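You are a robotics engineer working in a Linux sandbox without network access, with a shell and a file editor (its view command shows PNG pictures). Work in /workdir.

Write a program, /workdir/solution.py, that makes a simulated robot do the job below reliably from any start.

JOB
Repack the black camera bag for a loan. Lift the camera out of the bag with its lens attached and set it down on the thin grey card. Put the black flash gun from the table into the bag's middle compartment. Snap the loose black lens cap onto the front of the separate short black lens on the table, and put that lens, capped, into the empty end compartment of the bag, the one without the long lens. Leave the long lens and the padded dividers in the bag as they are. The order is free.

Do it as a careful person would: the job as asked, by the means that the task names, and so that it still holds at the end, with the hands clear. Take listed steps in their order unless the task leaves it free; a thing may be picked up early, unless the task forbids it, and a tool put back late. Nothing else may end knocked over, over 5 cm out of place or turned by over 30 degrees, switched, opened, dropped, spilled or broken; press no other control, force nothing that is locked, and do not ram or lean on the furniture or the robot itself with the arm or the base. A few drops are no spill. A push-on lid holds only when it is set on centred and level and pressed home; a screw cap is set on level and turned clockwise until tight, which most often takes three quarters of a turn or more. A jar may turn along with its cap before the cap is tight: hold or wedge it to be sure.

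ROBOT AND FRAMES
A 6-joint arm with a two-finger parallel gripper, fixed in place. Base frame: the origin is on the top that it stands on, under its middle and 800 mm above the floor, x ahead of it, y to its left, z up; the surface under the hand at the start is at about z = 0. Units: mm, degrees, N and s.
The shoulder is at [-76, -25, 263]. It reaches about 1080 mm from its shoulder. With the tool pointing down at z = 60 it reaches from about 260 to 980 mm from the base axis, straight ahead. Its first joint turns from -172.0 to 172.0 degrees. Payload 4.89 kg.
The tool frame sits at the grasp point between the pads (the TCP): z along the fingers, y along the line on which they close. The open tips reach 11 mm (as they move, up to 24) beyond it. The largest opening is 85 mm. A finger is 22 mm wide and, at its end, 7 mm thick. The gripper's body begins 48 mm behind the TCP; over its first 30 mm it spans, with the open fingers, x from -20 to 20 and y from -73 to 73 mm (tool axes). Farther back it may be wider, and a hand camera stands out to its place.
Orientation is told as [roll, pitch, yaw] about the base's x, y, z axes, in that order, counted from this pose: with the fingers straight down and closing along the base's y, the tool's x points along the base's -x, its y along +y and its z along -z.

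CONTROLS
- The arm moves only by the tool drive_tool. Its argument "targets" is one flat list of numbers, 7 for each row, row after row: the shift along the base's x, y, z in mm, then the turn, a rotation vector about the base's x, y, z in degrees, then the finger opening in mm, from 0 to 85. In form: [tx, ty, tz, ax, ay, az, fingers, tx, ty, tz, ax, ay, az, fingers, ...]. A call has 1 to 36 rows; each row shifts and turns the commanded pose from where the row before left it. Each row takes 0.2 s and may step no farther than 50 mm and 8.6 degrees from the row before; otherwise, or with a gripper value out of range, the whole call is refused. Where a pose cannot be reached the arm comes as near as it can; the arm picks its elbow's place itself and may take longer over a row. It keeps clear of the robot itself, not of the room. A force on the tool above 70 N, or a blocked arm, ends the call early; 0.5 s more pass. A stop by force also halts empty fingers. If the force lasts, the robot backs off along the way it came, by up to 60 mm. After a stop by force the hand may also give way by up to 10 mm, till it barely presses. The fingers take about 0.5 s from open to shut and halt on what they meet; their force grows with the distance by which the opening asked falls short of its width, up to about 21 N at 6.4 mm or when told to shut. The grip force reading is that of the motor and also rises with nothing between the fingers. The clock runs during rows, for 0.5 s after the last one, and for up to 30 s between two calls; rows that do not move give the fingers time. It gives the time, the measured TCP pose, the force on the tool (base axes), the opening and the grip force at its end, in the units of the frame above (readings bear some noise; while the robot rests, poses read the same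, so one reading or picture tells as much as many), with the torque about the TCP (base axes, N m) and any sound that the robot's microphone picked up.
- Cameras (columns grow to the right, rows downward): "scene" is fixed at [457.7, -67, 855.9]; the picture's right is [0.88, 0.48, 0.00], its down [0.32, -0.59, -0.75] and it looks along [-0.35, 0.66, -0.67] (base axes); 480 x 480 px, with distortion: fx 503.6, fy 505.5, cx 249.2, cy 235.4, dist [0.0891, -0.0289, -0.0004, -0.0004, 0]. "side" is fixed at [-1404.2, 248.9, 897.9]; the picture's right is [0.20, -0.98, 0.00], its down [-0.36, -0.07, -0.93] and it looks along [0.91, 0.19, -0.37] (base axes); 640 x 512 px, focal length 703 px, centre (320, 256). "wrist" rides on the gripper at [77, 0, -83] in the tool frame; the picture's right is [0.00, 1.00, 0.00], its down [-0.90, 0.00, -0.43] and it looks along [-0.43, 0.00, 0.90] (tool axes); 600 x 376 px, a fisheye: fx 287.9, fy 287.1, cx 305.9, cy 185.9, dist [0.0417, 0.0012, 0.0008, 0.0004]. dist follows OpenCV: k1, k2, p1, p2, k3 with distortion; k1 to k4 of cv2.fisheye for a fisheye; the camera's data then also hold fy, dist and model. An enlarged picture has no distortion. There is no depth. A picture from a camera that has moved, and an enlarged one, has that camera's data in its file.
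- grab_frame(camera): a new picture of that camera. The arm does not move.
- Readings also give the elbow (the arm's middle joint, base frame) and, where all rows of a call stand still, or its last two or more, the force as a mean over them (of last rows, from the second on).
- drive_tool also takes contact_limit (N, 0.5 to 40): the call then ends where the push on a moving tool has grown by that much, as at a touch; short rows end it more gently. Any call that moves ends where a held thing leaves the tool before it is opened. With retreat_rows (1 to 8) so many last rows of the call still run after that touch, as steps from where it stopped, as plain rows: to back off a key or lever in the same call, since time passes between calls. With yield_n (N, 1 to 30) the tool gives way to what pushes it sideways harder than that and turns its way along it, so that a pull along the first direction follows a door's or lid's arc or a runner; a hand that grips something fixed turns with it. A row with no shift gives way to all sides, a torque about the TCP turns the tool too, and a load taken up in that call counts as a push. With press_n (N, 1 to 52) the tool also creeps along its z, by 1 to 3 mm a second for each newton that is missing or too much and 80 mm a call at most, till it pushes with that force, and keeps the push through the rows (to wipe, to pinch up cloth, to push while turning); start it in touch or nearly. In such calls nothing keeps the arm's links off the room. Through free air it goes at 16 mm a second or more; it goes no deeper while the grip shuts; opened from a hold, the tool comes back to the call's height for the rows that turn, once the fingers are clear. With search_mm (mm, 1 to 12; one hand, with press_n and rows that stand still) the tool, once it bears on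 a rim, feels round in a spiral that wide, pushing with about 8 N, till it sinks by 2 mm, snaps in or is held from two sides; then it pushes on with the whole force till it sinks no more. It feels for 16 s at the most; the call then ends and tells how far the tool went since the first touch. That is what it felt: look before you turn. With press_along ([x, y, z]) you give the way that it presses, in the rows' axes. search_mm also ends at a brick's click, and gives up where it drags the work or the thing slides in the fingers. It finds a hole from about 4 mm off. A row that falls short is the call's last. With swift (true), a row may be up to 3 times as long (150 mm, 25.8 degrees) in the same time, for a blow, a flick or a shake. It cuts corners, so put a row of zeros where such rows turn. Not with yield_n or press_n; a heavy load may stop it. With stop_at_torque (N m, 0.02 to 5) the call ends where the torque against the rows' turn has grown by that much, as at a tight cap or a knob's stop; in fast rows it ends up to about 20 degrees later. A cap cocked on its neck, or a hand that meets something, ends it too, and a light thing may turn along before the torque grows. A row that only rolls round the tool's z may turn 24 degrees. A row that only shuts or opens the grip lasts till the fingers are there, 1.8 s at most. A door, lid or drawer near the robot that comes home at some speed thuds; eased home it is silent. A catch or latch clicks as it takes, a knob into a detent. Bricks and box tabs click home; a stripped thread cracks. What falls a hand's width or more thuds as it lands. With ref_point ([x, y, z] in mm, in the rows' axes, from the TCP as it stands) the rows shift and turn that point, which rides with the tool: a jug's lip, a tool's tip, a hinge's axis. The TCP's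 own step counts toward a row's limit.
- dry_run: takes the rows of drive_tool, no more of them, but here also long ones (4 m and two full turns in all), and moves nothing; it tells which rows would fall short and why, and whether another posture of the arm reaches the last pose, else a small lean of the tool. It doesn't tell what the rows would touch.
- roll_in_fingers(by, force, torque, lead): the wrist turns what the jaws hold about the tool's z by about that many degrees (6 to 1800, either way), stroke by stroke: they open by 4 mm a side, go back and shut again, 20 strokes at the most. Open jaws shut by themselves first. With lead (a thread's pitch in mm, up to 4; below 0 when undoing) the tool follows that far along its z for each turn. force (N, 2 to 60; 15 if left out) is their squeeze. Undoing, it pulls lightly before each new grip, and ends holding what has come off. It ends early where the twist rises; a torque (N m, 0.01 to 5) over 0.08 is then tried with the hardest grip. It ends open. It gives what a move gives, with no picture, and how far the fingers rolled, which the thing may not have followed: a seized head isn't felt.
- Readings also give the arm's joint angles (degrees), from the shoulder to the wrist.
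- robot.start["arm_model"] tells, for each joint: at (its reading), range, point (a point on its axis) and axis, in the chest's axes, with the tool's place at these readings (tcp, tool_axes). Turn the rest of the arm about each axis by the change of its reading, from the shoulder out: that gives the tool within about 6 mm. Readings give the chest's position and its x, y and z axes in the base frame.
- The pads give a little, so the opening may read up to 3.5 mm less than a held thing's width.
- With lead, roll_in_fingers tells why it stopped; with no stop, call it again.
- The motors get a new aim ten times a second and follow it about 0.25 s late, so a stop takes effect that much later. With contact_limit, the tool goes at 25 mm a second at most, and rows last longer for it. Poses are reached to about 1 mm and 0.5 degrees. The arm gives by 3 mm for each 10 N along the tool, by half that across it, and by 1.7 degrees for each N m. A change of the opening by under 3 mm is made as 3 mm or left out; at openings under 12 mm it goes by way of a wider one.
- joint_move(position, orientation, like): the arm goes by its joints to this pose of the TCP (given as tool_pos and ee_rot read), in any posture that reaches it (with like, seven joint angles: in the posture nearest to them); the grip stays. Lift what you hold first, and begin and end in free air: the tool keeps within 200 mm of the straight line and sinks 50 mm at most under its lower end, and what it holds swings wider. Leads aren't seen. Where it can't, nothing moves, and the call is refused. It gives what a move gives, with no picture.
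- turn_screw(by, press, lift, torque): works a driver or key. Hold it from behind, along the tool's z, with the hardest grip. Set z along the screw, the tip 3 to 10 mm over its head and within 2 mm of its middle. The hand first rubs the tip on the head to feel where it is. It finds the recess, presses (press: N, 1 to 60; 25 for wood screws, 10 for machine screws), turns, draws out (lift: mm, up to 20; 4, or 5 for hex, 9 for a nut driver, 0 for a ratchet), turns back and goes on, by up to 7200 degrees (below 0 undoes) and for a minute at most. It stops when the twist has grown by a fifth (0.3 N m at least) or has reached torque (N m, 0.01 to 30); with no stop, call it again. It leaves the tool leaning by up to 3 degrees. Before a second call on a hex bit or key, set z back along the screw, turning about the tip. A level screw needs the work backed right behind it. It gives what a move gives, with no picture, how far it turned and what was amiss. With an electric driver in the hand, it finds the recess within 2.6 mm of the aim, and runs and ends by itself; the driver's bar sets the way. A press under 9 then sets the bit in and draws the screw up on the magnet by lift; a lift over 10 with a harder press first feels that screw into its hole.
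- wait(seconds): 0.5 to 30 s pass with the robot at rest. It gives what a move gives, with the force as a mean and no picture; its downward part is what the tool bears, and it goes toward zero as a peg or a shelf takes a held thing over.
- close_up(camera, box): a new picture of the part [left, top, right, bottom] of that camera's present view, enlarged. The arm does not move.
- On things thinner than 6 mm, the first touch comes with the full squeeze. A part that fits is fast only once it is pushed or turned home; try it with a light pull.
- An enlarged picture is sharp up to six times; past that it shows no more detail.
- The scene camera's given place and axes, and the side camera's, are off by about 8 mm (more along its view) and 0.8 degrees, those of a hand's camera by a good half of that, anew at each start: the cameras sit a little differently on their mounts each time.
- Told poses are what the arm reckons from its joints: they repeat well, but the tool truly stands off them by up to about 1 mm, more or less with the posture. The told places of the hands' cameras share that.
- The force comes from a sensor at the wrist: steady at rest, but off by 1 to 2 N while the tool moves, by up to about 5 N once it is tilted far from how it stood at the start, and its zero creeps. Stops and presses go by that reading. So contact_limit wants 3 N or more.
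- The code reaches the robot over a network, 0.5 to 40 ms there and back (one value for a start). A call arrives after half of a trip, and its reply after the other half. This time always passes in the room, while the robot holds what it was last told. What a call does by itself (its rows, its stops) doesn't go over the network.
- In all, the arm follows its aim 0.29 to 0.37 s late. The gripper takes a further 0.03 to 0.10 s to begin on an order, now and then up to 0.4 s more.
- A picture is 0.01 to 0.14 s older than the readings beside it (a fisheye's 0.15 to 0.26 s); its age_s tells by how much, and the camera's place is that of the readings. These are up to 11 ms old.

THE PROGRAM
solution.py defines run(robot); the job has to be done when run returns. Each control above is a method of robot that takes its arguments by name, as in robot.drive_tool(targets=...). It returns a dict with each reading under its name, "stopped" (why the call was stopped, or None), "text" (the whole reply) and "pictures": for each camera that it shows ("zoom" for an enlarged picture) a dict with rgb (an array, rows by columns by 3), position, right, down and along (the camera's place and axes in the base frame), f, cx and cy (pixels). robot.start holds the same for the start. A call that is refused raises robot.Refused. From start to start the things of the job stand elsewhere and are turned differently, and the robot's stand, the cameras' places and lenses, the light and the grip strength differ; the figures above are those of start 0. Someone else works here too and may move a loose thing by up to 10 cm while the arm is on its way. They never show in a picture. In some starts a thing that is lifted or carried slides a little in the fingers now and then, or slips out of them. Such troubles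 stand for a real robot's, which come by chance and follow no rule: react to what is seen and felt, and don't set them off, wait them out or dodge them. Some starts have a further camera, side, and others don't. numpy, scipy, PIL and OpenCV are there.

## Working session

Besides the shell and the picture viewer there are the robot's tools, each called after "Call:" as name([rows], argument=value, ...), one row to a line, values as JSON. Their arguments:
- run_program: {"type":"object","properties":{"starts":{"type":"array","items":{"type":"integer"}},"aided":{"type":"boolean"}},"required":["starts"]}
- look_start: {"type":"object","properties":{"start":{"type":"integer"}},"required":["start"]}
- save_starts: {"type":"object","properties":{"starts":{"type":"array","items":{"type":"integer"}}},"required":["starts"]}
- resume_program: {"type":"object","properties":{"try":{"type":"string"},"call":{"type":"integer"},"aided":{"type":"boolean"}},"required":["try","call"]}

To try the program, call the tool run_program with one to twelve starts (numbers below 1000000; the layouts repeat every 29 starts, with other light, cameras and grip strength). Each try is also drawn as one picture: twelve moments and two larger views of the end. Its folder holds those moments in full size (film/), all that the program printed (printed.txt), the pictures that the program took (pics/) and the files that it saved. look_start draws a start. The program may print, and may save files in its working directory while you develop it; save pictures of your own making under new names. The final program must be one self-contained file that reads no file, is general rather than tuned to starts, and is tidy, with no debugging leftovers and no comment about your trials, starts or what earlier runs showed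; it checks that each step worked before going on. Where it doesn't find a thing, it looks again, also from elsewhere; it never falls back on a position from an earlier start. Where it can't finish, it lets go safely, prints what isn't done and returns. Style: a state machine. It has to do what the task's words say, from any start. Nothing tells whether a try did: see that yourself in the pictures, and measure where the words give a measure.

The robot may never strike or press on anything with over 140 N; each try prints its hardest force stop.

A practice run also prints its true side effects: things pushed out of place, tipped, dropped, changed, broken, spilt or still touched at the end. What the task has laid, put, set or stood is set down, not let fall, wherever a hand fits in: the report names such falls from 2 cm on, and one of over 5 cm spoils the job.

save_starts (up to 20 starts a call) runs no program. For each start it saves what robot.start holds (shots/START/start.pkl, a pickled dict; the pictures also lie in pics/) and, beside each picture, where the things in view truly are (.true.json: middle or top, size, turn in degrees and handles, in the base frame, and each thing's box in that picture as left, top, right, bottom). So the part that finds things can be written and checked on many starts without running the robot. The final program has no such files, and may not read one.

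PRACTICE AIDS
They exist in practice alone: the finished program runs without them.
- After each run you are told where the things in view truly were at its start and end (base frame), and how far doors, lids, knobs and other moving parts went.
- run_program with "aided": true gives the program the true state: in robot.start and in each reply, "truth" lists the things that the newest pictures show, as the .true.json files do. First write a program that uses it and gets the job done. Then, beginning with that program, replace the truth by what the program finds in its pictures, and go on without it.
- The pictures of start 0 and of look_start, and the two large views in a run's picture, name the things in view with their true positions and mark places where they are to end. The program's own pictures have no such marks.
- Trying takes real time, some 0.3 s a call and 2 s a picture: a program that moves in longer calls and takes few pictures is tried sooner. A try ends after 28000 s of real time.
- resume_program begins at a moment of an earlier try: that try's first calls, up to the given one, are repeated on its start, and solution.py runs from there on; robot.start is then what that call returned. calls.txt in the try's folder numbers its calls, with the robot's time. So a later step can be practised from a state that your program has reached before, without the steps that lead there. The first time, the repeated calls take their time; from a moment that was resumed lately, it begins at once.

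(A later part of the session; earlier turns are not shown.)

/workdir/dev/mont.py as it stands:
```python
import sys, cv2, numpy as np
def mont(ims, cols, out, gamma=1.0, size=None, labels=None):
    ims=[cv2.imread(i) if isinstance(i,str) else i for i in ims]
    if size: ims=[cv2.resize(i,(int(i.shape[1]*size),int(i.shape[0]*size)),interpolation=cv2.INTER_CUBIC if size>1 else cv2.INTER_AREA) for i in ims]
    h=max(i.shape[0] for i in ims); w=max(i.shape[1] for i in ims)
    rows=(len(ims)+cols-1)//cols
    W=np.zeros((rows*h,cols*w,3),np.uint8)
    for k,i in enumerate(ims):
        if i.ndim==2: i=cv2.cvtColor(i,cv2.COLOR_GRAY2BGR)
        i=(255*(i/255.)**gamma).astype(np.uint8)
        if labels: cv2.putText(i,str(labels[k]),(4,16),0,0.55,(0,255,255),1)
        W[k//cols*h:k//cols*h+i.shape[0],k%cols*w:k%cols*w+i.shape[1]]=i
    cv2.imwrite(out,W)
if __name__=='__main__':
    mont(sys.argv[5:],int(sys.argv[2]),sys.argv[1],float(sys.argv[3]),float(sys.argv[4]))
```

```bash
cd /workdir && sed -n 800,1180p dev/main.py; cat dev/tail.py; cat dev/resume_tail.py; cat dev/tv.sh
```

```text
            return view
        for high in self.sweep(heading):
            lead, likeness = match_bag(high)
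            view = self.measure_bag(lead) if likeness > 0.52 else None
            if view is not None:
                return view
        raise Setback('the bag is nowhere to be seen')

    def look_into_bag(self):
        return self.find_bag(bearing(self.bag))

    def is_stowed(self, shape, compartment):
        """Look into the bag. True if the thing has been lifted and its compartment is now filled."""
        view = self.look_into_bag()
        if shape.name not in self.lifted:
            return False
        middle = placed((*np.mean(compartment[:2], axis=1), compartment[2]), self.bag)
        return shows_detail(self.eyes.enlarge(view, middle, 100), self.bag, compartment)

    def take(self, load, grip, way_up):
        """Lower the open fingers round a thing, grip it and lift it a little."""
        self.way_up = way_up
        if self.arm.feel(grip, force=5) and self.arm.tcp[2] > grip[2] + 5:
            raise Setback(f'the fingers met something beside the {load.name}')
        self.arm.grip(load)
        self.eyes.forget(load.name)
        self.lifted.add(load.name)
        self.way_back = [*way_up[::-1], raised(grip, -10)]
        width = self.arm.gap
        self.arm.move(raised(grip, 30), pace=10)
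        if abs(self.arm.gap - width) > 3:
            raise Setback(f'the {load.name} slid in the fingers')

    def feel_table(self, grip, opening):
        """Lower the open fingers to the table. Returns the grip at the height at which they clear it as they shut."""
        if not self.arm.feel(raised(grip, 2), raised(grip, -12), force=3, pace=2):
            raise Setback('the fingers did not find the table')
        growth = (tip_length(opening) - tip_length(self.arm.gap)) * math.cos(math.radians(grip[4]))
        return raised(grip, self.arm.tcp[2] + growth + 1.2 - grip[2])

    def touch_cap(self):
        """Bring the shut fingers down on the cap where it lies on the lens."""
        self.way_up = [raised(self.cap_top, 38)]
        self.arm.fingers(SHUT)
        self.arm.move(raised(self.cap_top, 12))
        if not self.arm.feel(raised(self.cap_top, -4), force=3, pace=2):
            raise Setback('the lens cap is not on the lens')

    def withdraw(self):
        """Go up by the way that the present step has laid out."""
        above = [pose for pose in self.way_up if pose[2] > self.arm.pose[2] + 3]
        self.way_up = []
        if above:
            self.arm.move(*above, pace=20)

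    def let_go(self):
        """Set a held thing down where it came from, and get the hand clear."""
        if self.arm.load:
            if apart(self.arm.pose, self.way_back[-1]) > 15:
                self.withdraw()
                self.travel(self.way_back[0])
            self.way_up = self.way_back[::-1]
            self.arm.feel(*(pose for pose in self.way_back if pose[2] < self.arm.pose[2]), force=5)
        if self.arm.opening == SHUT and self.arm.gap > 5:
            self.arm.fingers(min(OPEN, self.arm.gap + 10))
        self.withdraw()
        self.arm.fingers(OPEN)

    # -- the states

    def next_part(self):
        for part in PARTS:
            if part not in self.done and self.setbacks[part] < TRIES and self.done.issuperset(part.needs):
                self.part = part
                return part.first
        return State.FINISH

    def part_done(self):
        self.done.add(self.part)
        return State.NEXT_PART

    def survey(self):
        scene = self.robot.start['pictures']['scene']
        origin, along = np.array(scene['position']), np.array(scene['along'])
        self.find_bag(bearing(origin - along * origin[2] / along[2]) - 15)
        small = [shape for shape in (CAP, LENS) if shape.name in self.eyes.places or self.search(shape)]
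        if small:
            middle = np.mean([self.eyes.places[shape.name] for shape in small], axis=0)
            for turn in (-110, 70):
                self.look_down(over(middle, 440), turn)
                self.eyes.look()
        return self.part_done()

    def pick_cap(self):
        def stations(place, option):
            return (hand_pose(over(place, 205), option[0], 0, WRIST_CAMERA - (10, 0, 0)),
                    hand_pose(over(place, 1), option[0], 0, (0, 0, tip_length(CAP_WIDTH))))

        self.eyes.shapes[LENS.name] = LENS
        self.arm.fingers(72)
        option = self.approach(CAP, stations, ANY_YAW)
        if not shows_detail(self.eyes.last, self.eyes.places[CAP.name], CAP_LABEL):
            return State.FLIP_CAP
        grip = stations(self.eyes.places[CAP.name], option)[1]
        self.way_up = [raised(grip, 100)]
        self.arm.move(raised(grip, 100), raised(grip, 85))
        if self.arm.feel(raised(grip, 5), force=5):
            raise Setback('the fingers met something beside the lens cap')
        self.arm.rest()
        grip = stations(self.confirm(CAP), option)[1]
        self.take(HELD_CAP, self.feel_table(grip, CAP_WIDTH), self.way_up)
        return State.SEAT_CAP

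    def flip_cap(self):
        """Take the cap with the hand leaning far one way, and stand it on its rim leaning the other way."""
        def leaning(place, yaw, z, lean):
            pose = hand_pose(over(place, z), yaw, lean, (-10, 0, tip_length(CAP_WIDTH) - 1.5))
            return hand_pose(over(place, 160), yaw, 0), raised(pose, 90), pose

        def lying(place, option):
            return leaning(place, option[0], 2.5, 60)

        def standing(place, option):
            return leaning(place, option[0], 27, -47)

        self.setbacks[self.part] += 1
        option = self.approach(CAP, lying, ANY_YAW, least_room=0)
        place = self.eyes.places[CAP.name]
        upright, above, grip = lying(place, option)
        turned, over_stand, stand = standing(place, self.choose(CAP, place, standing, ANY_YAW, least_room=0))
        self.way_up = [above, upright]
        self.arm.move(above)
        if self.arm.feel(raised(grip, 6), force=5):
            raise Setback('the fingers met something beside the lens cap')
        self.arm.rest()
        grip = lying(self.confirm(CAP), option)[2]
        self.take(HELD_CAP, self.feel_table(grip, CAP_WIDTH), self.way_up)
        self.withdraw()
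        self.travel(turned)
        self.way_up = [over_stand, turned]
        self.arm.move(over_stand, raised(stand, 15))
        self.arm.feel(stand, force=3, pace=3)
        self.arm.fingers(76)
        self.withdraw()
        return State.NEXT_PART

    def seat_cap(self):
        def stations(place, option):
            return (hand_pose(over(place, LENS_HEIGHT + 150), option[0], 0, WRIST_CAMERA - (10, 0, 0)),
                    hand_pose(over(place, LENS_HEIGHT + HELD_CAP.hang), option[0], 0))

        option = self.approach(LENS, stations, ANY_YAW)
        tcp, tool = self.arm.tcp, self.arm.tool
        cap = fit(self.eyes.last, CAP, [*(tcp + tool @ (0, 0, HELD_CAP.hang)), 0])
        offset = (cap.place[:3] - tcp) @ tool
        self.dev('in hand', offset, cap[1:])
        if cap.support < 0.5 or abs(offset[2] - HELD_CAP.hang) > 5:
            raise Setback('the lens cap is askew in the fingers')
        seat = hand_pose(over(self.eyes.places[LENS.name], LENS_HEIGHT), option[0], 0, offset)
        self.way_up = [raised(seat, 45)]
        self.arm.move(raised(seat, 25), raised(seat, 7))
        if not self.arm.feel(raised(seat, -5), force=3, pace=1.5):
            raise Setback('the lens cap did not meet the lens')
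        self.dev('on lens', self.arm.tcp - seat[:3])
        self.arm.fingers(76)
        self.withdraw()
        return State.CHECK_CAP

    def check_cap(self):
        """Look at the lens from close above: the cap may lie on it truly, jut out over it, or have fallen off."""
        def stations(place, option):
            top = hand_pose(over(place, LENS_HEIGHT + CAP_HEIGHT), option[0], 0, (0, 0, tip_length(SHUT)))
            return raised(top, 38), top

        self.eyes.shapes[LENS.name] = CAPPED_LENS
        guess = self.eyes.last_known[LENS.name]
        option = self.choose(LENS, guess, stations, ANY_YAW)
        self.travel(stations(guess, option)[0])
        view = self.eyes.look()
        lens, self.overhang = fit_capped_lens(view, guess)
        self.dev('overhang', self.overhang, (lens.support,))
        if CAP.name in self.eyes.places or lens.support < 0.6:
            raise Setback('the lens cap is not seen on the lens')
        self.eyes.note(view, CAPPED_LENS, lens)
        self.cap_top = stations(self.eyes.places[LENS.name], option)[1]
        self.touch_cap()
        return State.CENTRE_CAP if self.overhang > 3 else State.PRESS_CAP

    def centre_cap(self):
        """The cap is as wide as the barrel: closing the fingers on both, two ways, lines them up."""
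        def stations(place, option):
            top = np.array([*self.cap_top[:3], option[0], 0])
            return raised(top, 38), raised(top, -22)

        self.withdraw()
        self.arm.fingers(OPEN)
        lens = self.eyes.last_known[LENS.name]
        aside = np.r_[np.clip(self.overhang - 7, 0, 10) * spin(lens[3])[:, 0], 0, 0]
        self.overhang = 0
        for turn, shift in ((90, aside), (0, 0)):
            options = [(nearest_turn(lens[3], 0) + turn + 180 * half, 0) for half in range(-3, 3)]
            above, beside = stations(lens, self.choose(LENS, lens, stations, options))
            self.way_up = [above]
            self.arm.move(above + shift, raised(beside, 25) + shift)
            if self.arm.feel(beside + shift, beside, force=4, pace=3):
                raise Setback('the fingers met something beside the short lens')
            self.arm.fingers(SHUT)
            self.dev('squeeze', self.arm.gap)
            self.arm.fingers(OPEN)
            self.withdraw()
        self.cap_top[3] = above[3]
        self.touch_cap()
        return State.PRESS_CAP

    def press_cap(self):
        for force in (12, 24, 36, 50):
            if 'snap' not in self.arm.heard:
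                self.arm.press(force)
                self.dev(force)
        self.arm.resync()
        self.withdraw()
        self.arm.fingers(OPEN)
        if 'snap' not in self.arm.heard:
            raise Setback('the lens cap did not snap on')
        return self.part_done()

    def find_card(self):
        def stations(place, option):
            return [hand_pose(over(place, 400), option[0], 15, WRIST_CAMERA)]

        self.approach(CARD, stations, ANY_YAW)
        return State.LIFT_CAMERA

    def lift_camera(self):
        view = self.look_into_bag()
        expected = placed(CAMERA_DOT, self.bag)
        dot = orange_dot(self.eyes.enlarge(view, expected, 45), expected[2])
        if dot is None or apart(dot, expected) > 25:
            raise Setback('the camera is not seen in its compartment')
        shift = np.r_[(dot - expected) @ spin(self.bag[3]), 0, 0]
        self.dev('dot', shift[:2], 'bag', self.bag)
        grip, *way = self.in_bag(CAMERA_GRIP + shift, *CAMERA_WAY_OUT)
        self.arm.fingers(77)
        self.way_up = way
        self.arm.move(raised(grip, 135), raised(grip, 40))
        self.take(HELD_CAMERA, grip, [raised(grip, 60), *way])
        self.withdraw()
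        return State.SET_CAMERA

    def set_camera(self):
        def stations(place, option):
            yaw = nearest_turn(place[3] + option[0], bearing(place) - 10)
            rest = hand_pose(over(place, HELD_CAMERA.hang), yaw, 0, (0, 15, 0))
            return raised(rest, 30), rest

        options = [(side + skew, abs(skew) / 4) for side in (90, 270) for skew in range(-75, 91, 15)]
        option = self.approach(CARD, stations, options)
        rest = stations(self.eyes.places[CARD.name], option)[1]
        self.way_up = [raised(rest, 120)]
        self.arm.move(raised(rest, 22))
        if not self.arm.feel(raised(rest, -15), force=5, pace=3):
            raise Setback('the camera did not meet the card')
        self.dev('on card', self.arm.tcp - rest[:3])
        self.arm.fingers(OPEN)
        self.camera_out = np.array([*rest[:2], 0, rest[3]])
        self.withdraw()
        return State.CHECK_CAMERA

    def check_camera(self):
        expected = placed(HELD_CAMERA_DOT, self.camera_out)
        for turn in (0, 40, -40):
            self.travel(into_reach(unwound([*over(self.camera_out, 245), self.camera_out[3] + turn, 0])))
            dot = orange_dot(self.eyes.enlarge(self.eyes.look(), expected, 60), expected[2])
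            self.dev('dot out', dot is not None and (dot - expected) @ spin(self.camera_out[3]))
            if dot is not None and apart(dot, expected) < 20:
                del self.eyes.shapes[CARD.name]
                return self.part_done()
        raise Setback('the camera is not seen on the card')

    def check_lens(self):
        if not self.is_stowed(LENS, END_COMPARTMENT):
            return State.PICK_LENS
        del self.eyes.shapes[LENS.name]
        return self.part_done()

    def pick_lens(self):
        def stations(place, option):
            grip = hand_pose(over(place, 38), option[0], LENS_WAY_IN[-1][4], (0, 0, 19))
            return raised(grip, 113), grip

        option = self.approach(LENS, stations, ANY_YAW)
        self.arm.move(raised(stations(self.eyes.places[LENS.name], option)[1], 60))
        look, grip = stations(self.confirm(LENS), option)
        self.take(HELD_LENS, grip, [look])
        return State.STOW_LENS

    def stow_lens(self):
        way = self.in_bag(*LENS_WAY_IN)
        self.way_up = []
        self.travel(way[0])
        self.way_up = way[::-1]
        if self.arm.feel(*way[1:], force=14):
            if self.arm.tcp[2] > way[-1][2] + 16:
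                raise Setback('the short lens was held up on its way into the bag')
        elif not self.arm.feel(raised(way[-1], -52), force=6, pace=2.5):
            raise Setback('the short lens did not meet the floor of the bag')
        self.dev('lens down', self.arm.tcp - way[-1][:3])
        self.arm.fingers(75)
        self.arm.move(*(pose for pose in way[:2:-1] if pose[2] > self.arm.pose[2]), pace=6)
        self.withdraw()
        self.arm.fingers(OPEN)
        return State.CHECK_LENS

    def check_flash(self):
        return self.part_done() if self.is_stowed(FLASH, MIDDLE_COMPARTMENT) else State.PICK_FLASH

    def pick_flash(self):
        def stations(place, option):
            tips = placed((0.45 * option[0] - 15, 0, 57.5 - 0.5 * option[0]), place)
            grip = unwound(hand_pose(tips, place[3] + 180, option[0], (0, 0, 23)))
            return backed_off(grip, 110), grip

        option = self.approach(FLASH, stations, [(33, 0), (28, 30), (23, 60)], least_room=0)
        self.arm.fingers(62)
        self.arm.move(backed_off(stations(self.eyes.places[FLASH.name], option)[1], 35))
        grip = stations(self.confirm(FLASH), option)[1]
        self.take(HELD_FLASH, grip, [raised(grip, 70)])
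        return State.STOW_FLASH

    def stow_flash(self):
        way = self.in_bag(*FLASH_WAY_IN)
        self.way_up = []
        self.travel(way[0])
        self.way_up = way[::-1]
        if self.arm.feel(*way[1:], force=10):
            raise Setback('the flash gun was held up on its way into the bag')
        if not self.arm.feel(raised(way[-1], -60), force=4, pace=2.5):
            raise Setback('the flash gun did not meet the floor of the bag')
        self.dev('flash down', self.arm.tcp - way[-1][:3])
        self.arm.fingers(44)
        self.way_up = [backed_off(self.arm.pose, 45), *way[1::-1]]
        self.withdraw()
        self.arm.fingers(OPEN)
        return State.CHECK_FLASH

    def recover(self, state):
        """Get clear after a setback in a state. Returns the state to go on with."""
        self.setbacks[self.part] += 1
        for _ in range(3):
            try:
                self.arm.resync()
                self.let_go()
                break
            except (Setback, self.robot.Refused) as trouble:
                print(f'While letting go: {trouble}')
        if self.arm.lost:
            self.eyes.last_known.update([self.arm.lost])
            self.arm.lost = None
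        cap_unseen = CAP.name not in self.eyes.places and CAP.name in self.lifted and LENS.name in self.eyes.last_known
        if self.part is CAPPING and self.setbacks[CAPPING] < TRIES and cap_unseen and state is not State.CHECK_CAP:
            return State.CENTRE_CAP if state is State.PRESS_CAP else State.CHECK_CAP
        return State.NEXT_PART

    def run(self):
        state = State.NEXT_PART
        while state is not State.FINISH:
            try:
                state = getattr(self, state.name.lower())()
            except (Setback, self.robot.Refused) as trouble:
                print(f'Setback in {state.name}: {trouble}')
                state = self.recover(state)
        undone = [part.words for part in PARTS if part not in self.done]
        print('Not done: ' + '; '.join(undone) if undone else 'The bag is repacked.')


def run(robot):
    Job(robot).run()


import pickle, traceback
class Spy:
    def __init__(s, robot): s.r = robot; s.start = robot.start; s.Refused = robot.Refused; s.log = []; s.job = None; s.calls = []; s.truth = {}
    def __getattr__(s, name):
        def call(**kw):
            r = getattr(s.r, name)(**kw)
            for t in r.get('truth', []): s.truth[t['name']] = t
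            f = [fr.name for fr in traceback.extract_stack() if fr.name.upper() in State.__members__ or fr.name == 'recover']
            tag = f[-1] if f else ''
            if r.get('pictures'):
                pic = list(r['pictures'].values())[0]; a = s.job.arm
                s.log.append(dict(tag=f'{len(s.calls)+1} {tag}', pic=pic, pos=a.tcp, rot=a.tool, opening=a.gap, load=a.load and a.load.name, truth=dict(s.truth), mount=s.job.eyes.mount.copy(), places=dict(s.job.eyes.places), bag=s.job.bag))
                s.calls.append(f'{len(s.calls)+1} {tag} {name}')
            else:
                ex = [l[:110] for l in r['text'].split('\n') if not l.startswith(('time_s','tool_pos','ee_rot','contact_force','torque','opening','grip_force','joint angles','elbow','chest','joints allow'))]
                s.calls.append(f"{len(s.calls)+1} {tag} t={r.get('time_s')} n={len(kw.get('targets', []))//7} { {k: v for k, v in kw.items() if k != 'targets'} } p={r.get('tool_pos')} r={r.get('ee_rot')} F={r.get('contact_force')} w={r.get('opening')} {ex}")
            return r
        return call
def _dev(self, *values): print(*[np.round(v, 1 + isinstance(v, tuple)).tolist() if isinstance(v, (np.ndarray, tuple)) else v for v in values], end='; ')
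Job.dev = _dev
def run(robot):
    spy = Spy(robot); job = spy.job = Job(spy)
    try: job.run()
    except Exception: print(traceback.format_exc()[-700:])
    print('heard', job.arm.heard.replace('heard: ', ' '))
    pickle.dump(spy.log, open('log.pkl', 'wb')); open('trace.txt', 'w').write('\n'.join(spy.calls)+'\n')
def run(robot):
    spy = Spy(robot); job = spy.job = Job(spy)
    job.eyes.mount[:] = MOUNT; job.bag = np.array(BAG, float); job.arm.opening = job.arm.gap
    for k, p in KNOWN.items(): job.eyes.places[k] = job.eyes.last_known[k] = np.array(p, float)
    job.eyes.calibrate = lambda: None
    job.done = set(DONE); 
    try: script(job)
    except Exception: print(traceback.format_exc()[-700:])
    print('heard', job.arm.heard.replace('heard: ', ' '))
    pickle.dump(spy.log, open('log.pkl', 'wb')); open('trace.txt', 'w').write('\n'.join(spy.calls)+'\n')
def steps(job, state, until):
    while state is not State.FINISH and not until():
        try: state = getattr(job, state.name.lower())()
        except (Setback, job.robot.Refused) as t: print(f'Setback in {state.name}: {t}'); state = job.recover(state)
#!/bin/bash
# tv.sh run from to
sed -n "$2,$3p" runs/$1/trace.txt | sed -E "s/'mean force: \[[^]]*\]',? ?//; s/the force on the tool changed by as much as was asked; the commanded pose now lies on[^']*/touch/; s/ \{\}//; s/ \[\]$//; s/'contact_limit'/cl/" | cut -c1-${4:-200}
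```

```bash
cd /workdir && ls runs | tr '\n' ' '; echo; grep -H -i -E "slipped|slid in" runs/*/printed.txt | cut -c1-220; ls dev
```

```text
003_start0 004_start0 005_start0 006_start0 007_start0 008_start0 009_start0 010_start0 011_start0 011_start10 011_start13 012_start0 013_start0 014_start0 015_start1 015_start10 015_start13 015_start14 015_start2 015_start7 016_start1 017_start1 018_start11 018_start12 018_start3 018_start4 018_start5 018_start6 018_start8 018_start9 019_start3 020_start12 021_start12 022_start12 022_start15 022_start16 022_start17 022_start18 022_start19 022_start20 022_start3 023_start18 024_start18 025_start11 025_start12 025_start15 025_start17 025_start19 025_start3 
runs/015_start1/printed.txt:Setback in PICK_CAP: the lens cap slipped out of the fingers
runs/018_start12/printed.txt:Setback in SEAT_CAP: the lens cap slipped out of the fingers
runs/018_start3/printed.txt:in hand [-0.9, -0.9, 21.0] [0.57, 0.95]; Setback in SEAT_CAP: the lens cap slipped out of the fingers
runs/022_start12/printed.txt:in hand [-1.4, -0.5, 21.3] [0.57, 0.92]; on lens [-0.5, -0.1, 0.5]; overhang 0 [0.82]; 12; dot [-0.2, -0.5] bag [309.9, 806.5, 0.0, 0.6]; on card [-0.1, -0.2, 4.1]; dot out [-1.5, 1.1, 0.0]; 
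runs/022_start15/printed.txt:in hand [-1.2, -0.1, 20.3] [0.54, 0.94]; on lens [-0.1, -0.4, 3.0]; overhang 0 [0.86]; 12; 24; dot [-0.5, -0.4] bag [309.9, 805.7, 0.0, 0.1]; on card [-0.3, 1.0, 13.1]; dot out [-4.7, 0.5, 0.
runs/022_start17/printed.txt:Setback in SEAT_CAP: the lens cap slipped out of the fingers
runs/022_start17/printed.txt:in hand [-0.1, -0.5, 21.0] [0.55, 0.94]; Setback in SEAT_CAP: the lens cap slipped out of the fingers
runs/022_start17/printed.txt:overhang 3 [0.9]; 12; 24; dot [-0.4, -0.3] bag [824.2, 384.6, 0.0, 315.3]; Setback in SET_CAMERA: the camera slipped out of the fingers
runs/022_start3/printed.txt:in hand [-0.9, -0.9, 20.2] [0.57, 0.95]; on lens [0.0, -0.1, 1.5]; overhang 0 [0.82]; 12; 24; dot [-0.1, -0.5] bag [825.2, 386.3, 0.0, 315.3]; on card [-0.6, 0.2, 4.0]; dot out [-2.4, 1.2, 0.0
runs/025_start11/printed.txt:Setback in PICK_CAP: the lens cap slipped out of the fingers
runs/025_start11/printed.txt:in hand [-1.4, -0.1, 21.9] [0.54, 0.94]; on lens [-0.4, -0.4, 0.2]; overhang 0 [0.86]; 12; 24; dot [-0.3, -0.6] bag [824.6, 385.1, 0.0, 315.1]; on card [-0.1, 0.3, 7.2]; dot out [1.9, -1.9, -
runs/025_start15/printed.txt:Setback in SEAT_CAP: the lens cap slipped out of the fingers
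runs/025_start15/printed.txt:dot [-0.7, -0.4] bag [310.1, 806.0, 0.0, 0.4]; on card [-0.2, 0.3, 2.1]; dot out [-1.2, 0.6, 0.0]; Setback in PICK_FLASH: the flash gun slipped out of the fingers
runs/025_start17/printed.txt:in hand [-1.4, -0.2, 20.8] [0.55, 0.97]; on lens [0.3, 0.1, 1.7]; overhang 0 [0.83]; 12; 24; dot [-0.2, -0.4] bag [824.3, 384.5, 0.0, 315.3]; Setback in LIFT_CAMERA: the camera slipped out of
runs/025_start17/printed.txt:Setback in STOW_LENS: the short lens slipped out of the fingers
runs/025_start3/printed.txt:in hand [-0.6, -1.0, 18.8] [0.54, 0.97]; Setback in SEAT_CAP: the lens cap slipped out of the fingers
bagplan.npy
cloud.npy
cloud2.npy
cloud3.npy
d1.py
d2.py
e1.py
e2.py
e3.py
e4.py
e5.py
e6.py
e7.py
e8.py
geo.py
last_solution.py
lib.py
lib2.py
main.py
main_v1.py
main_v2.py
ml.py
mont.py
mounts.pkl
p1.py
p2.py
plan.txt
replay.py
resume_tail.py
s_deep.py
s_flip.py
s_ring.py
t1.py
t2.py
t3.py
t4.py
t5.py
t6.py
t7.py
t8.py
t9.py
tail.py
tb.py
tc.py
tcard.py
tf.py
tg.py
th.py
to.py
tp.py
tr.py
ts.py
tv.sh
tz.py
views.pkl
```

```bash
cd /workdir && for r in 025_start11 025_start15 025_start17 025_start19 025_start3 025_start12; do echo "== $r"; cat runs/$r/printed.txt | cut -c1-1500; done
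```

```text
== 025_start11
Setback in PICK_CAP: the lens cap slipped out of the fingers
overhang 3 [0.86]; Setback in CHECK_CAP: the lens cap is not on the lens
in hand [-1.4, -0.1, 21.9] [0.54, 0.94]; on lens [-0.4, -0.4, 0.2]; overhang 0 [0.86]; 12; 24; dot [-0.3, -0.6] bag [824.6, 385.1, 0.0, 315.1]; on card [-0.1, 0.3, 7.2]; dot out [1.9, -1.9, -0.0]; Setback in STOW_LENS: the short lens slipped out of the fingers
Setback in PICK_LENS: the short lens is nowhere to be seen
Setback in PICK_LENS: the short lens is nowhere to be seen
Setback in PICK_LENS: the short lens is nowhere to be seen
Setback in PICK_LENS: the short lens is nowhere to be seen
Setback in PICK_LENS: the short lens is nowhere to be seen
Setback in PICK_LENS: the short lens is nowhere to be seen
Setback in PICK_LENS: the short lens is nowhere to be seen
Setback in PICK_FLASH: the hand cannot get at the flash gun
Setback in PICK_FLASH: the hand cannot get at the flash gun
Setback in PICK_FLASH: the hand cannot get at the flash gun
Setback in PICK_FLASH: the hand cannot get at the flash gun
Setback in PICK_FLASH: the hand cannot get at the flash gun
Setback in PICK_FLASH: the hand cannot get at the flash gun
Setback in PICK_FLASH: the hand cannot get at the flash gun
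Setback in PICK_FLASH: the hand cannot get at the flash gun
Not done: putting the capped lens into the end compartment; putting the flash gun into the middle compartment
heard  snap thud
== 025_start15
Setback in SEAT_CAP: the lens cap slipped out of the fingers
overhang 3 [0.75]; Setback in CHECK_CAP: the lens cap is not on the lens
Setback in PICK_CAP: the lens cap is no longer under the hand
overhang 3 [0.72]; Setback in CHECK_CAP: the lens cap is not on the lens
Setback in PICK_CAP: the lens cap is no longer under the hand
overhang 3 [0.75]; Setback in CHECK_CAP: the lens cap is not on the lens
Setback in PICK_CAP: the lens cap is no longer under the hand
overhang 3 [0.75]; Setback in CHECK_CAP: the lens cap is not on the lens
dot [-0.7, -0.4] bag [310.1, 806.0, 0.0, 0.4]; on card [-0.2, 0.3, 2.1]; dot out [-1.2, 0.6, 0.0]; Setback in PICK_FLASH: the flash gun slipped out of the fingers
flash down [-0.1, 1.2, -45.7]; Not done: snapping the cap onto the short lens; putting the capped lens into the end compartment
heard  thud
== 025_start17
in hand [-1.4, -0.2, 20.8] [0.55, 0.97]; on lens [0.3, 0.1, 1.7]; overhang 0 [0.83]; 12; 24; dot [-0.2, -0.4] bag [824.3, 384.5, 0.0, 315.3]; Setback in LIFT_CAMERA: the camera slipped out of the fingers
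Setback in LIFT_CAMERA: the camera is not seen in its compartment
Setback in LIFT_CAMERA: the camera is not seen in its compartment
Setback in LIFT_CAMERA: the camera is not seen in its compartment
Setback in LIFT_CAMERA: the camera is not seen in its compartment
Setback in LIFT_CAMERA: the camera is not seen in its compartment
Setback in LIFT_CAMERA: the camera is not seen in its compartment
Setback in LIFT_CAMERA: the camera is not seen in its compartment
Setback in STOW_LENS: the short lens slipped out of the fingers
lens down [0.5, 0.8, -20.5]; Not done: setting the camera on the grey card; putting the flash gun into the middle compartment
heard  snap thud
== 025_start19
in hand [-1.8, 1.0, 20.9] [0.57, 0.97]; on lens [0.2, 0.2, 0.1]; overhang 0 [0.84]; 12; 24; dot [-0.6, -0.4] bag [310.4, 805.0, 0.0, 0.2]; on card [-0.0, -0.2, 0.8]; dot out [-0.2, 1.2, 0.0]; lens down [0.1, 1.0, -34.8]; Setback in PICK_FLASH: the hand cannot get at the flash gun
Setback in PICK_FLASH: the hand cannot get at the flash gun
Setback in PICK_FLASH: the hand cannot get at the flash gun
Setback in PICK_FLASH: the hand cannot get at the flash gun
Setback in PICK_FLASH: the hand cannot get at the flash gun
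Setback in PICK_FLASH: the hand cannot get at the flash gun
Setback in PICK_FLASH: the hand cannot get at the flash gun
Setback in PICK_FLASH: the hand cannot get at the flash gun
Not done: putting the flash gun into the middle compartment
heard  snap
== 025_start3
in hand [-0.6, -1.0, 18.8] [0.54, 0.97]; Setback in SEAT_CAP: the lens cap slipped out of the fingers
overhang 0 [0.82]; dot [0.0, -0.7] bag [825.0, 386.4, 0.0, 315.4]; on card [-0.4, 0.4, 1.2]; dot out [0.2, -0.3, 0.0]; lens down [0.5, 1.0, -36.1]; flash down [-1.0, 0.0, -40.5]; The bag is repacked.
heard  snap
== 025_start12
in hand [-1.4, -0.9, 20.7] [0.57, 0.92]; on lens [-0.1, 0.2, 1.5]; overhang 0 [0.84]; 12; dot [-0.6, -0.6] bag [310.1, 806.7, 0.0, 0.4]; on card [-0.9, -0.5, 4.0]; dot out [-4.3, 0.8, 0.0]; lens down [0.0, -0.3, -35.0]; flash down [-0.5, 1.4, -45.9]; The bag is repacked.
heard  snap
```

```bash
cd /workdir && ls runs/025_start17 runs/025_start17/pics | head -80 | tr '\n' ' '; cat dev/ml.py; cat dev/tg.py; python3 - <<'E'
import pickle
L=pickle.load(open('runs/025_start17/log.pkl','rb'))
for i,l in enumerate(L): print(i,l['tag'],l['pic']['rgb'].shape,l['pos'].round(0))
print(L[-1]['truth'])
E
```

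```text
runs/025_start17: calls.txt film film.png log.pkl pics printed.txt solution.py trace.txt  runs/025_start17/pics: 000_scene.json 000_scene.png 000_side.json 000_side.png 000_wrist.json 000_wrist.png 002_wrist.json 002_wrist.png 005_wrist.json 005_wrist.png 007_wrist.json 007_wrist.png 010_wrist.json 010_wrist.png 013_wrist.json 013_wrist.png 018_wrist.json 018_wrist.png 026_wrist.json 026_wrist.png 033_wrist.json 033_wrist.png 044_wrist.json 044_wrist.png 047_wrist.json 047_wrist.png 048_zoom.json 048_zoom.png 061_wrist.json 061_wrist.png 063_wrist.json 063_wrist.png 064_zoom.json 064_zoom.png 068_wrist.json 068_wrist.png 071_wrist.json 071_wrist.png 072_zoom.json 072_zoom.png 075_wrist.json 075_wrist.png 078_wrist.json 078_wrist.png 079_zoom.json 079_zoom.png 082_wrist.json 082_wrist.png 085_wrist.json 085_wrist.png 086_zoom.json 086_zoom.png 089_wrist.json 089_wrist.png 092_wrist.json 092_wrist.png 093_zoom.json 093_zoom.png 096_wrist.json 096_wrist.png 099_wrist.json 099_wrist.png 100_zoom.json 100_zoom.png 103_wrist.json 103_wrist.png 106_wrist.json 106_wrist.png 107_zoom.json import sys,pickle; sys.path.insert(0,'/workdir/dev')
from mont import mont
L=pickle.load(open(sys.argv[1]+'/log.pkl','rb'))
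idx=[int(i) for i in sys.argv[4:]] or range(len(L))
mont([L[i]['pic']['rgb'][...,::-1].copy() for i in idx],int(sys.argv[2]),'/workdir/pics/m.png',0.55,float(sys.argv[3]),[f"{i} {L[i]['tag']}" for i in idx])
import sys,pickle,glob; sys.path.insert(0,'/workdir/dev')
from main import *
from types import SimpleNamespace as NS
def view(l,mount=None):
    load={x.name:x for x in (HELD_CAP,HELD_LENS,HELD_FLASH,HELD_CAMERA)}.get(l['load'])
    return View(l['pic'], l['mount'] if mount is None else mount, NS(gap=l['opening'], load=load, tool=l['rot'], tcp=l['pos']))
def inner(v,shape,place):
    _, pixels, _ = outline(v, shape, place)
    middle = pixels.mean(0)
    tone, free = v.sample(middle + (pixels - middle) * np.array([0.3, 0.55, 0.8])[:, None, None])
    return np.percentile(tone[free],[35,65]).round(2).tolist() if free.any() else None
if __name__=='__main__':
    L=pickle.load(open('runs/018_start12/log.pkl','rb'))
    for i,sh in ((4,CAP),(5,CAP),(8,CAP),(11,CAP),(12,LENS),(14,LENS),(18,LENS)):
        l=L[i]; v=view(l); f=fit(v,sh,l['places'][sh.name]); print(i,l['places'][sh.name].round(1),f.place.round(1),round(f.visible,2),round(f.support,2),inner(v,sh,f.place),has_tone(v,sh,f.place),l['mount'].round(1))
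    print([ (l['tag'],l['truth'].get('fixed telephoto lens',{}).get('centre')) for l in L[11:19]])
    for d in sorted(glob.glob('runs/01[58]_*')):
        L=pickle.load(open(d+'/log.pkl','rb')); R={}
        for i,l in enumerate(L[:-1]):
            if l['pic']['rgb'].shape[0]!=376: continue
            v=view(l)
            for sh in (CAP,LENS,FLASH,CARD):
                p=L[i+1]['places'].get(sh.name)
                if p is None: continue
                f=fit(v,sh,p,spans=())
                if f.visible>0.7 and f.support>0.7: R.setdefault(sh.name,[]).append(inner(v,sh,p))
        print(d[5:],{k:(min(x[0] for x in r),max(x[1] for x in r)) for k,r in R.items()})
0 2 survey (376, 600, 3) [618. 357. 505.]
1 4 survey (376, 600, 3) [792. 334. 362.]
2 6 survey (376, 600, 3) [444. 156. 345.]
3 8 survey (376, 600, 3) [408. 271. 345.]
4 11 pick_cap (376, 600, 3) [368. 335. 122.]
5 15 pick_cap (376, 600, 3) [368. 268.  25.]
6 21 seat_cap (376, 600, 3) [474. 230. 151.]
7 27 check_cap (376, 600, 3) [475. 162. 150.]
8 36 find_card (376, 600, 3) [439. 605. 299.]
9 38 lift_camera (376, 600, 3) [797. 332. 363.]
10 39 lift_camera (600, 600, 3) [797. 332. 363.]
11 49 find_card (376, 600, 3) [423. 504. 300.]
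12 51 lift_camera (376, 600, 3) [797. 329. 362.]
13 52 lift_camera (600, 600, 3) [797. 329. 362.]
14 55 find_card (376, 600, 3) [423. 504. 300.]
15 57 lift_camera (376, 600, 3) [797. 329. 362.]
16 58 lift_camera (600, 600, 3) [797. 329. 362.]
17 61 find_card (376, 600, 3) [424. 506. 300.]
18 63 lift_camera (376, 600, 3) [798. 329. 362.]
19 64 lift_camera (600, 600, 3) [798. 329. 362.]
20 67 find_card (376, 600, 3) [423. 506. 300.]
21 69 lift_camera (376, 600, 3) [797. 329. 362.]
22 70 lift_camera (600, 600, 3) [797. 329. 362.]
23 73 find_card (376, 600, 3) [423. 504. 299.]
24 75 lift_camera (376, 600, 3) [798. 330. 363.]
25 76 lift_camera (600, 600, 3) [798. 330. 363.]
26 79 find_card (376, 600, 3) [423. 505. 300.]
27 81 lift_camera (376, 600, 3) [798. 330. 362.]
28 82 lift_camera (600, 600, 3) [798. 330. 362.]
29 85 find_card (376, 600, 3) [423. 505. 300.]
30 87 lift_camera (376, 600, 3) [797. 328. 363.]
31 88 lift_camera (600, 600, 3) [797. 328. 363.]
32 91 check_lens (376, 600, 3) [798. 330. 362.]
33 93 pick_lens (376, 600, 3) [476. 167. 170.]
34 95 pick_lens (376, 600, 3) [478. 166. 117.]
35 102 check_lens (376, 600, 3) [796. 329. 362.]
36 103 check_lens (600, 600, 3) [796. 329. 362.]
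37 105 pick_lens (376, 600, 3) [489. 134. 350.]
38 107 pick_lens (376, 600, 3) [479. 169. 169.]
39 109 pick_lens (376, 600, 3) [479. 170. 117.]
40 122 check_lens (376, 600, 3) [797. 329. 362.]
41 123 check_lens (600, 600, 3) [797. 329. 362.]
{'reflex camera': {'name': 'reflex camera', 'centre': [811.0, 403.0, 76.0], 'size': [123.0, 84.0, 70.0], 'yaw': 152.0, 'tilt': 104, 'foot_top_z': [8.0, 144.0]}, 'grey card': {'name': 'grey card', 'centre': [450.0, 552.0, 1.0], 'size': [130.0, 180.0, 2.0], 'yaw': 44.0, 'tilt': 0, 'foot_top_z': [0.0, 2.0]}, 'flash gun': {'name': 'flash gun', 'centre': [685.0, 682.0, 30.0], 'size': [60.0, 38.0, 100.0], 'yaw': -101.0, 'tilt': 90, 'foot_top_z': [0.0, 60.0]}, 'fixed telephoto lens': {'name': 'fixed telephoto lens', 'centre': [756.0, 295.0, 54.0], 'size': [60.0, 60.0, 84.0], 'yaw': 162.0, 'tilt': 0, 'foot_top_z': [12.0, 96.0]}, 'zip pull': {'name': 'zip pull', 'centre': [783.0, 194.0, 205.0], 'size': [64.0, 32.0, 8.0], 'yaw': -115.0, 'tilt': 52, 'foot_top_z': [175.0, 236.0]}, 'card door': {'name': 'card door', 'centre': [801.0, 400.0, 143.0], 'moves': 'turns', 'axis': [0.47, 0.88, 0.0], 'pivot': [807.0, 399.0, 141.0], 'now': -0.0, 'shut_open': [0.0, 120.0]}, 'battery door': {'name': 'battery door', 'centre': [802.0, 362.0, 116.0], 'moves': 'turns', 'axis': [-0.21, 0.11, -0.97], 'pivot': [783.0, 372.0, 121.0], 'now': 0.0, 'shut_open': [0.0, 110.0]}, 'tablet strap': {'name': 'tablet strap', 'centre': [908.0, 312.0, 196.0], 'corners': [[919.0, 284.0, 259.0], [956.0, 306.0, 268.0], [894.0, 343.0, 128.0], [864.0, 309.0, 128.0]], 'top_z': 268.0, 'own_corners': [[894.0, 343.0, 128.0], [864.0, 309.0, 128.0], [919.0, 284.0, 259.0], [956.0, 306.0, 268.0]], 'lies_open': 0.57}, 'camera bag': {'name': 'camera bag', 'centre': [851.0, 377.0, 138.0], 'corners':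 [[1041.0, 441.0, 127.0], [897.0, 584.0, 72.0], [618.0, 276.0, 43.0], [733.0, 156.0, 125.0]], 'top_z': 300.0}, 'right divider tab': {'name': 'right divider tab', 'centre': [736.0, 399.0, 76.0], 'moves': 'turns', 'axis': [0.0, 0.0, 1.0], 'pivot': [737.0, 383.0, 70.0], 'now': 0.0, 'shut_open': [-70.0, 70.0]}, 'mode dial': {'name': 'mode dial', 'centre': [817.0, 429.0, 108.0], 'moves': 'turns', 'axis': [-0.47, -0.88, 0.0], 'pivot': [815.0, 426.0, 108.0], 'now': 0.0, 'shut_open': [0.0, 180.0]}, 'right padded divider': {'name': 'right padded divider', 'centre': [801.0, 343.0, 77.0], 'size': [49.0, 128.0, 152.0], 'yaw': -135.0, 'tilt': 90, 'foot_top_z': [13.0, 142.0]}, 'standard zoom lens': {'name': 'standard zoom lens', 'centre': [831.0, 370.0, 90.0], 'size': [65.0, 65.0, 86.0], 'yaw': 128.0, 'tilt': 91, 'foot_top_z': [57.0, 124.0]}, 'zoom ring': {'name': 'zoom ring', 'centre': [834.0, 367.0, 90.0], 'moves': 'turns', 'axis': [0.71, -0.71, -0.02], 'pivot': [834.0, 367.0, 90.0], 'now': 0.1, 'shut_open': [0.0, 70.0]}, 'right bag compartment': {'name': 'right bag compartment', 'top': [739.0, 275.0, 12.0], 'size': [124.0, 132.0], 'yaw': -135.0}, 'focus ring': {'name': 'focus ring', 'centre': [756.0, 295.0, 63.0], 'moves': 'turns', 'axis': [0.0, 0.0, 1.0], 'pivot': [756.0, 295.0, 63.0], 'now': 0.7, 'shut_open': [0.0, 150.0]}, 'fixed telephoto aperture ring': {'name': 'fixed telephoto aperture ring', 'centre': [756.0, 295.0, 24.0], 'moves': 'turns', 'axis': [0.0, 0.0, 1.0], 'pivot': [756.0, 295.0, 24.0], 'now': 0.0, 'shut_open': [0.0, 45.0]}, 'fifty-five millimetre lens cap': {'name': 'fifty-five millimetre lens cap', 'centre': [756.0, 295.0, 98.0], 'size': [60.0, 60.0, 5.0], 'yaw': -135.0, 'tilt': 0, 'foot_top_z': [96.0, 101.0]}, 'camera battery': {'name': 'camera battery', 'centre':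 [816.0, 385.0, 115.0], 'size': [36.0, 13.0, 52.0], 'yaw': -28.0, 'tilt': 90, 'foot_top_z': [104.0, 125.0]}, 'flash lock wheel': {'name': 'flash lock wheel', 'centre': [668.0, 644.0, 30.0], 'moves': 'turns', 'axis': [-0.4, -0.92, 0.0], 'pivot': [668.0, 644.0, 30.0], 'now': 0.0, 'shut_open': [0.0, 120.0]}, 'flash battery door': {'name': 'flash battery door', 'centre': [679.0, 670.0, 61.0], 'moves': 'turns', 'axis': [-0.92, 0.4, 0.0], 'pivot': [688.0, 689.0, 61.0], 'now': -0.0, 'shut_open': [0.0, 120.0]}, 'flash head': {'name': 'flash head', 'centre': [706.0, 731.0, 30.0], 'moves': 'turns', 'axis': [0.0, 0.0, 1.0], 'pivot': [702.0, 721.0, 30.0], 'now': 0.0, 'shut_open': [0.0, 90.0]}, 'camera power switch': {'name': 'camera power switch', 'centre': [851.0, 407.0, 114.0], 'moves': 'turns', 'axis': [0.47, 0.88, 0.0], 'pivot': [849.0, 406.0, 114.0], 'now': 0.0, 'shut_open': [0.0, 35.0]}, 'shutter button': {'name': 'shutter button', 'centre': [851.0, 410.0, 114.0], 'moves': 'slides', 'axis': [-0.47, -0.88, 0.0], 'now': -0.0, 'shut_open': [0.0, 2.0]}, 'left padded divider': {'name': 'left padded divider', 'centre': [878.0, 425.0, 78.0], 'size': [43.0, 128.0, 160.0], 'yaw': -135.0, 'tilt': 90, 'foot_top_z': [13.0, 142.0]}, 'left divider tab': {'name': 'left divider tab', 'centre': [814.0, 485.0, 76.0], 'moves': 'turns', 'axis': [-0.01, -0.01, 1.0], 'pivot': [814.0, 472.0, 69.0], 'now': -1.3, 'shut_open': [-70.0, 70.0]}, 'zoom sleeve': {'name': 'zoom sleeve', 'centre': [874.0, 487.0, 105.0], 'moves': 'slides', 'axis': [-0.53, 0.18, 0.83], 'now': -0.1, 'shut_open': [0.0, -30.0]}, 'left divider front hook tape': {'name': 'left divider front hook tape', 'centre': [807.0, 497.0, 76.0], 'moves': 'turns', 'axis': [0.0, -0.01, 1.0], 'pivot': [807.0, 498.0, 76.0], 'now': 0.8, 'shut_open':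 [-25.0, 25.0]}, 'erase button': {'name': 'erase button', 'centre': [779.0, 388.0, 119.0], 'moves': 'slides', 'axis': [0.85, -0.46, -0.24], 'now': -0.0, 'shut_open': [0.0, 2.0]}, 'battery door latch': {'name': 'battery door latch', 'centre': [823.0, 353.0, 113.0], 'moves': 'slides', 'axis': [-0.21, 0.11, -0.97], 'now': 0.0, 'shut_open': [0.0, 4.0]}, 'right arrow key': {'name': 'right arrow key', 'centre': [788.0, 406.0, 117.0], 'moves': 'slides', 'axis': [0.85, -0.46, -0.24], 'now': -0.0, 'shut_open': [0.0, 2.0]}, 'down arrow key': {'name': 'down arrow key', 'centre': [784.0, 401.0, 111.0], 'moves': 'slides', 'axis': [0.85, -0.46, -0.24], 'now': -0.0, 'shut_open': [0.0, 2.0]}, 'play button': {'name': 'play button', 'centre': [775.0, 390.0, 102.0], 'moves': 'slides', 'axis': [0.85, -0.46, -0.24], 'now': -0.0, 'shut_open': [0.0, 2.0]}, 'middle info key': {'name': 'middle info key', 'centre': [787.0, 406.0, 111.0], 'moves': 'slides', 'axis': [0.85, -0.46, -0.24], 'now': -0.0, 'shut_open': [0.0, 2.0]}, 'up arrow key': {'name': 'up arrow key', 'centre': [790.0, 412.0, 111.0], 'moves': 'slides', 'axis': [0.85, -0.46, -0.24], 'now': -0.0, 'shut_open': [0.0, 2.0]}, 'right divider front hook tape': {'name': 'right divider front hook tape', 'centre': [729.0, 410.0, 76.0], 'moves': 'turns', 'axis': [0.0, 0.0, 1.0], 'pivot': [729.0, 410.0, 76.0], 'now': -0.0, 'shut_open': [-25.0, 25.0]}, 'padded bag liner': {'name': 'padded bag liner', 'centre': [817.0, 365.0, 101.0], 'size': [424.0, 250.0, 202.0], 'yaw': -135.0, 'tilt': 0, 'foot_top_z': [0.0, 202.0]}}
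```

```bash
cd /workdir && python3 - <<'E'
import pickle,cv2,numpy as np
L=pickle.load(open('runs/025_start17/log.pkl','rb'))
def g(i,crop=None):
    im=L[i]['pic']['rgb'].astype(np.float32)/255
    if crop: im=im[crop[1]:crop[3],crop[0]:crop[2]]
    im=(np.clip(im*1.8,0,1)**0.7*255).astype(np.uint8)[...,::-1]
    return cv2.resize(im,(500,500),interpolation=cv2.INTER_CUBIC)
cv2.imwrite('pics/m.png',np.vstack([np.hstack([g(10),g(13),g(36)]),np.hstack([g(9,(150,0,526,376)),g(12,(150,0,526,376)),g(41)])]))
E
```

```text
(no output)
```

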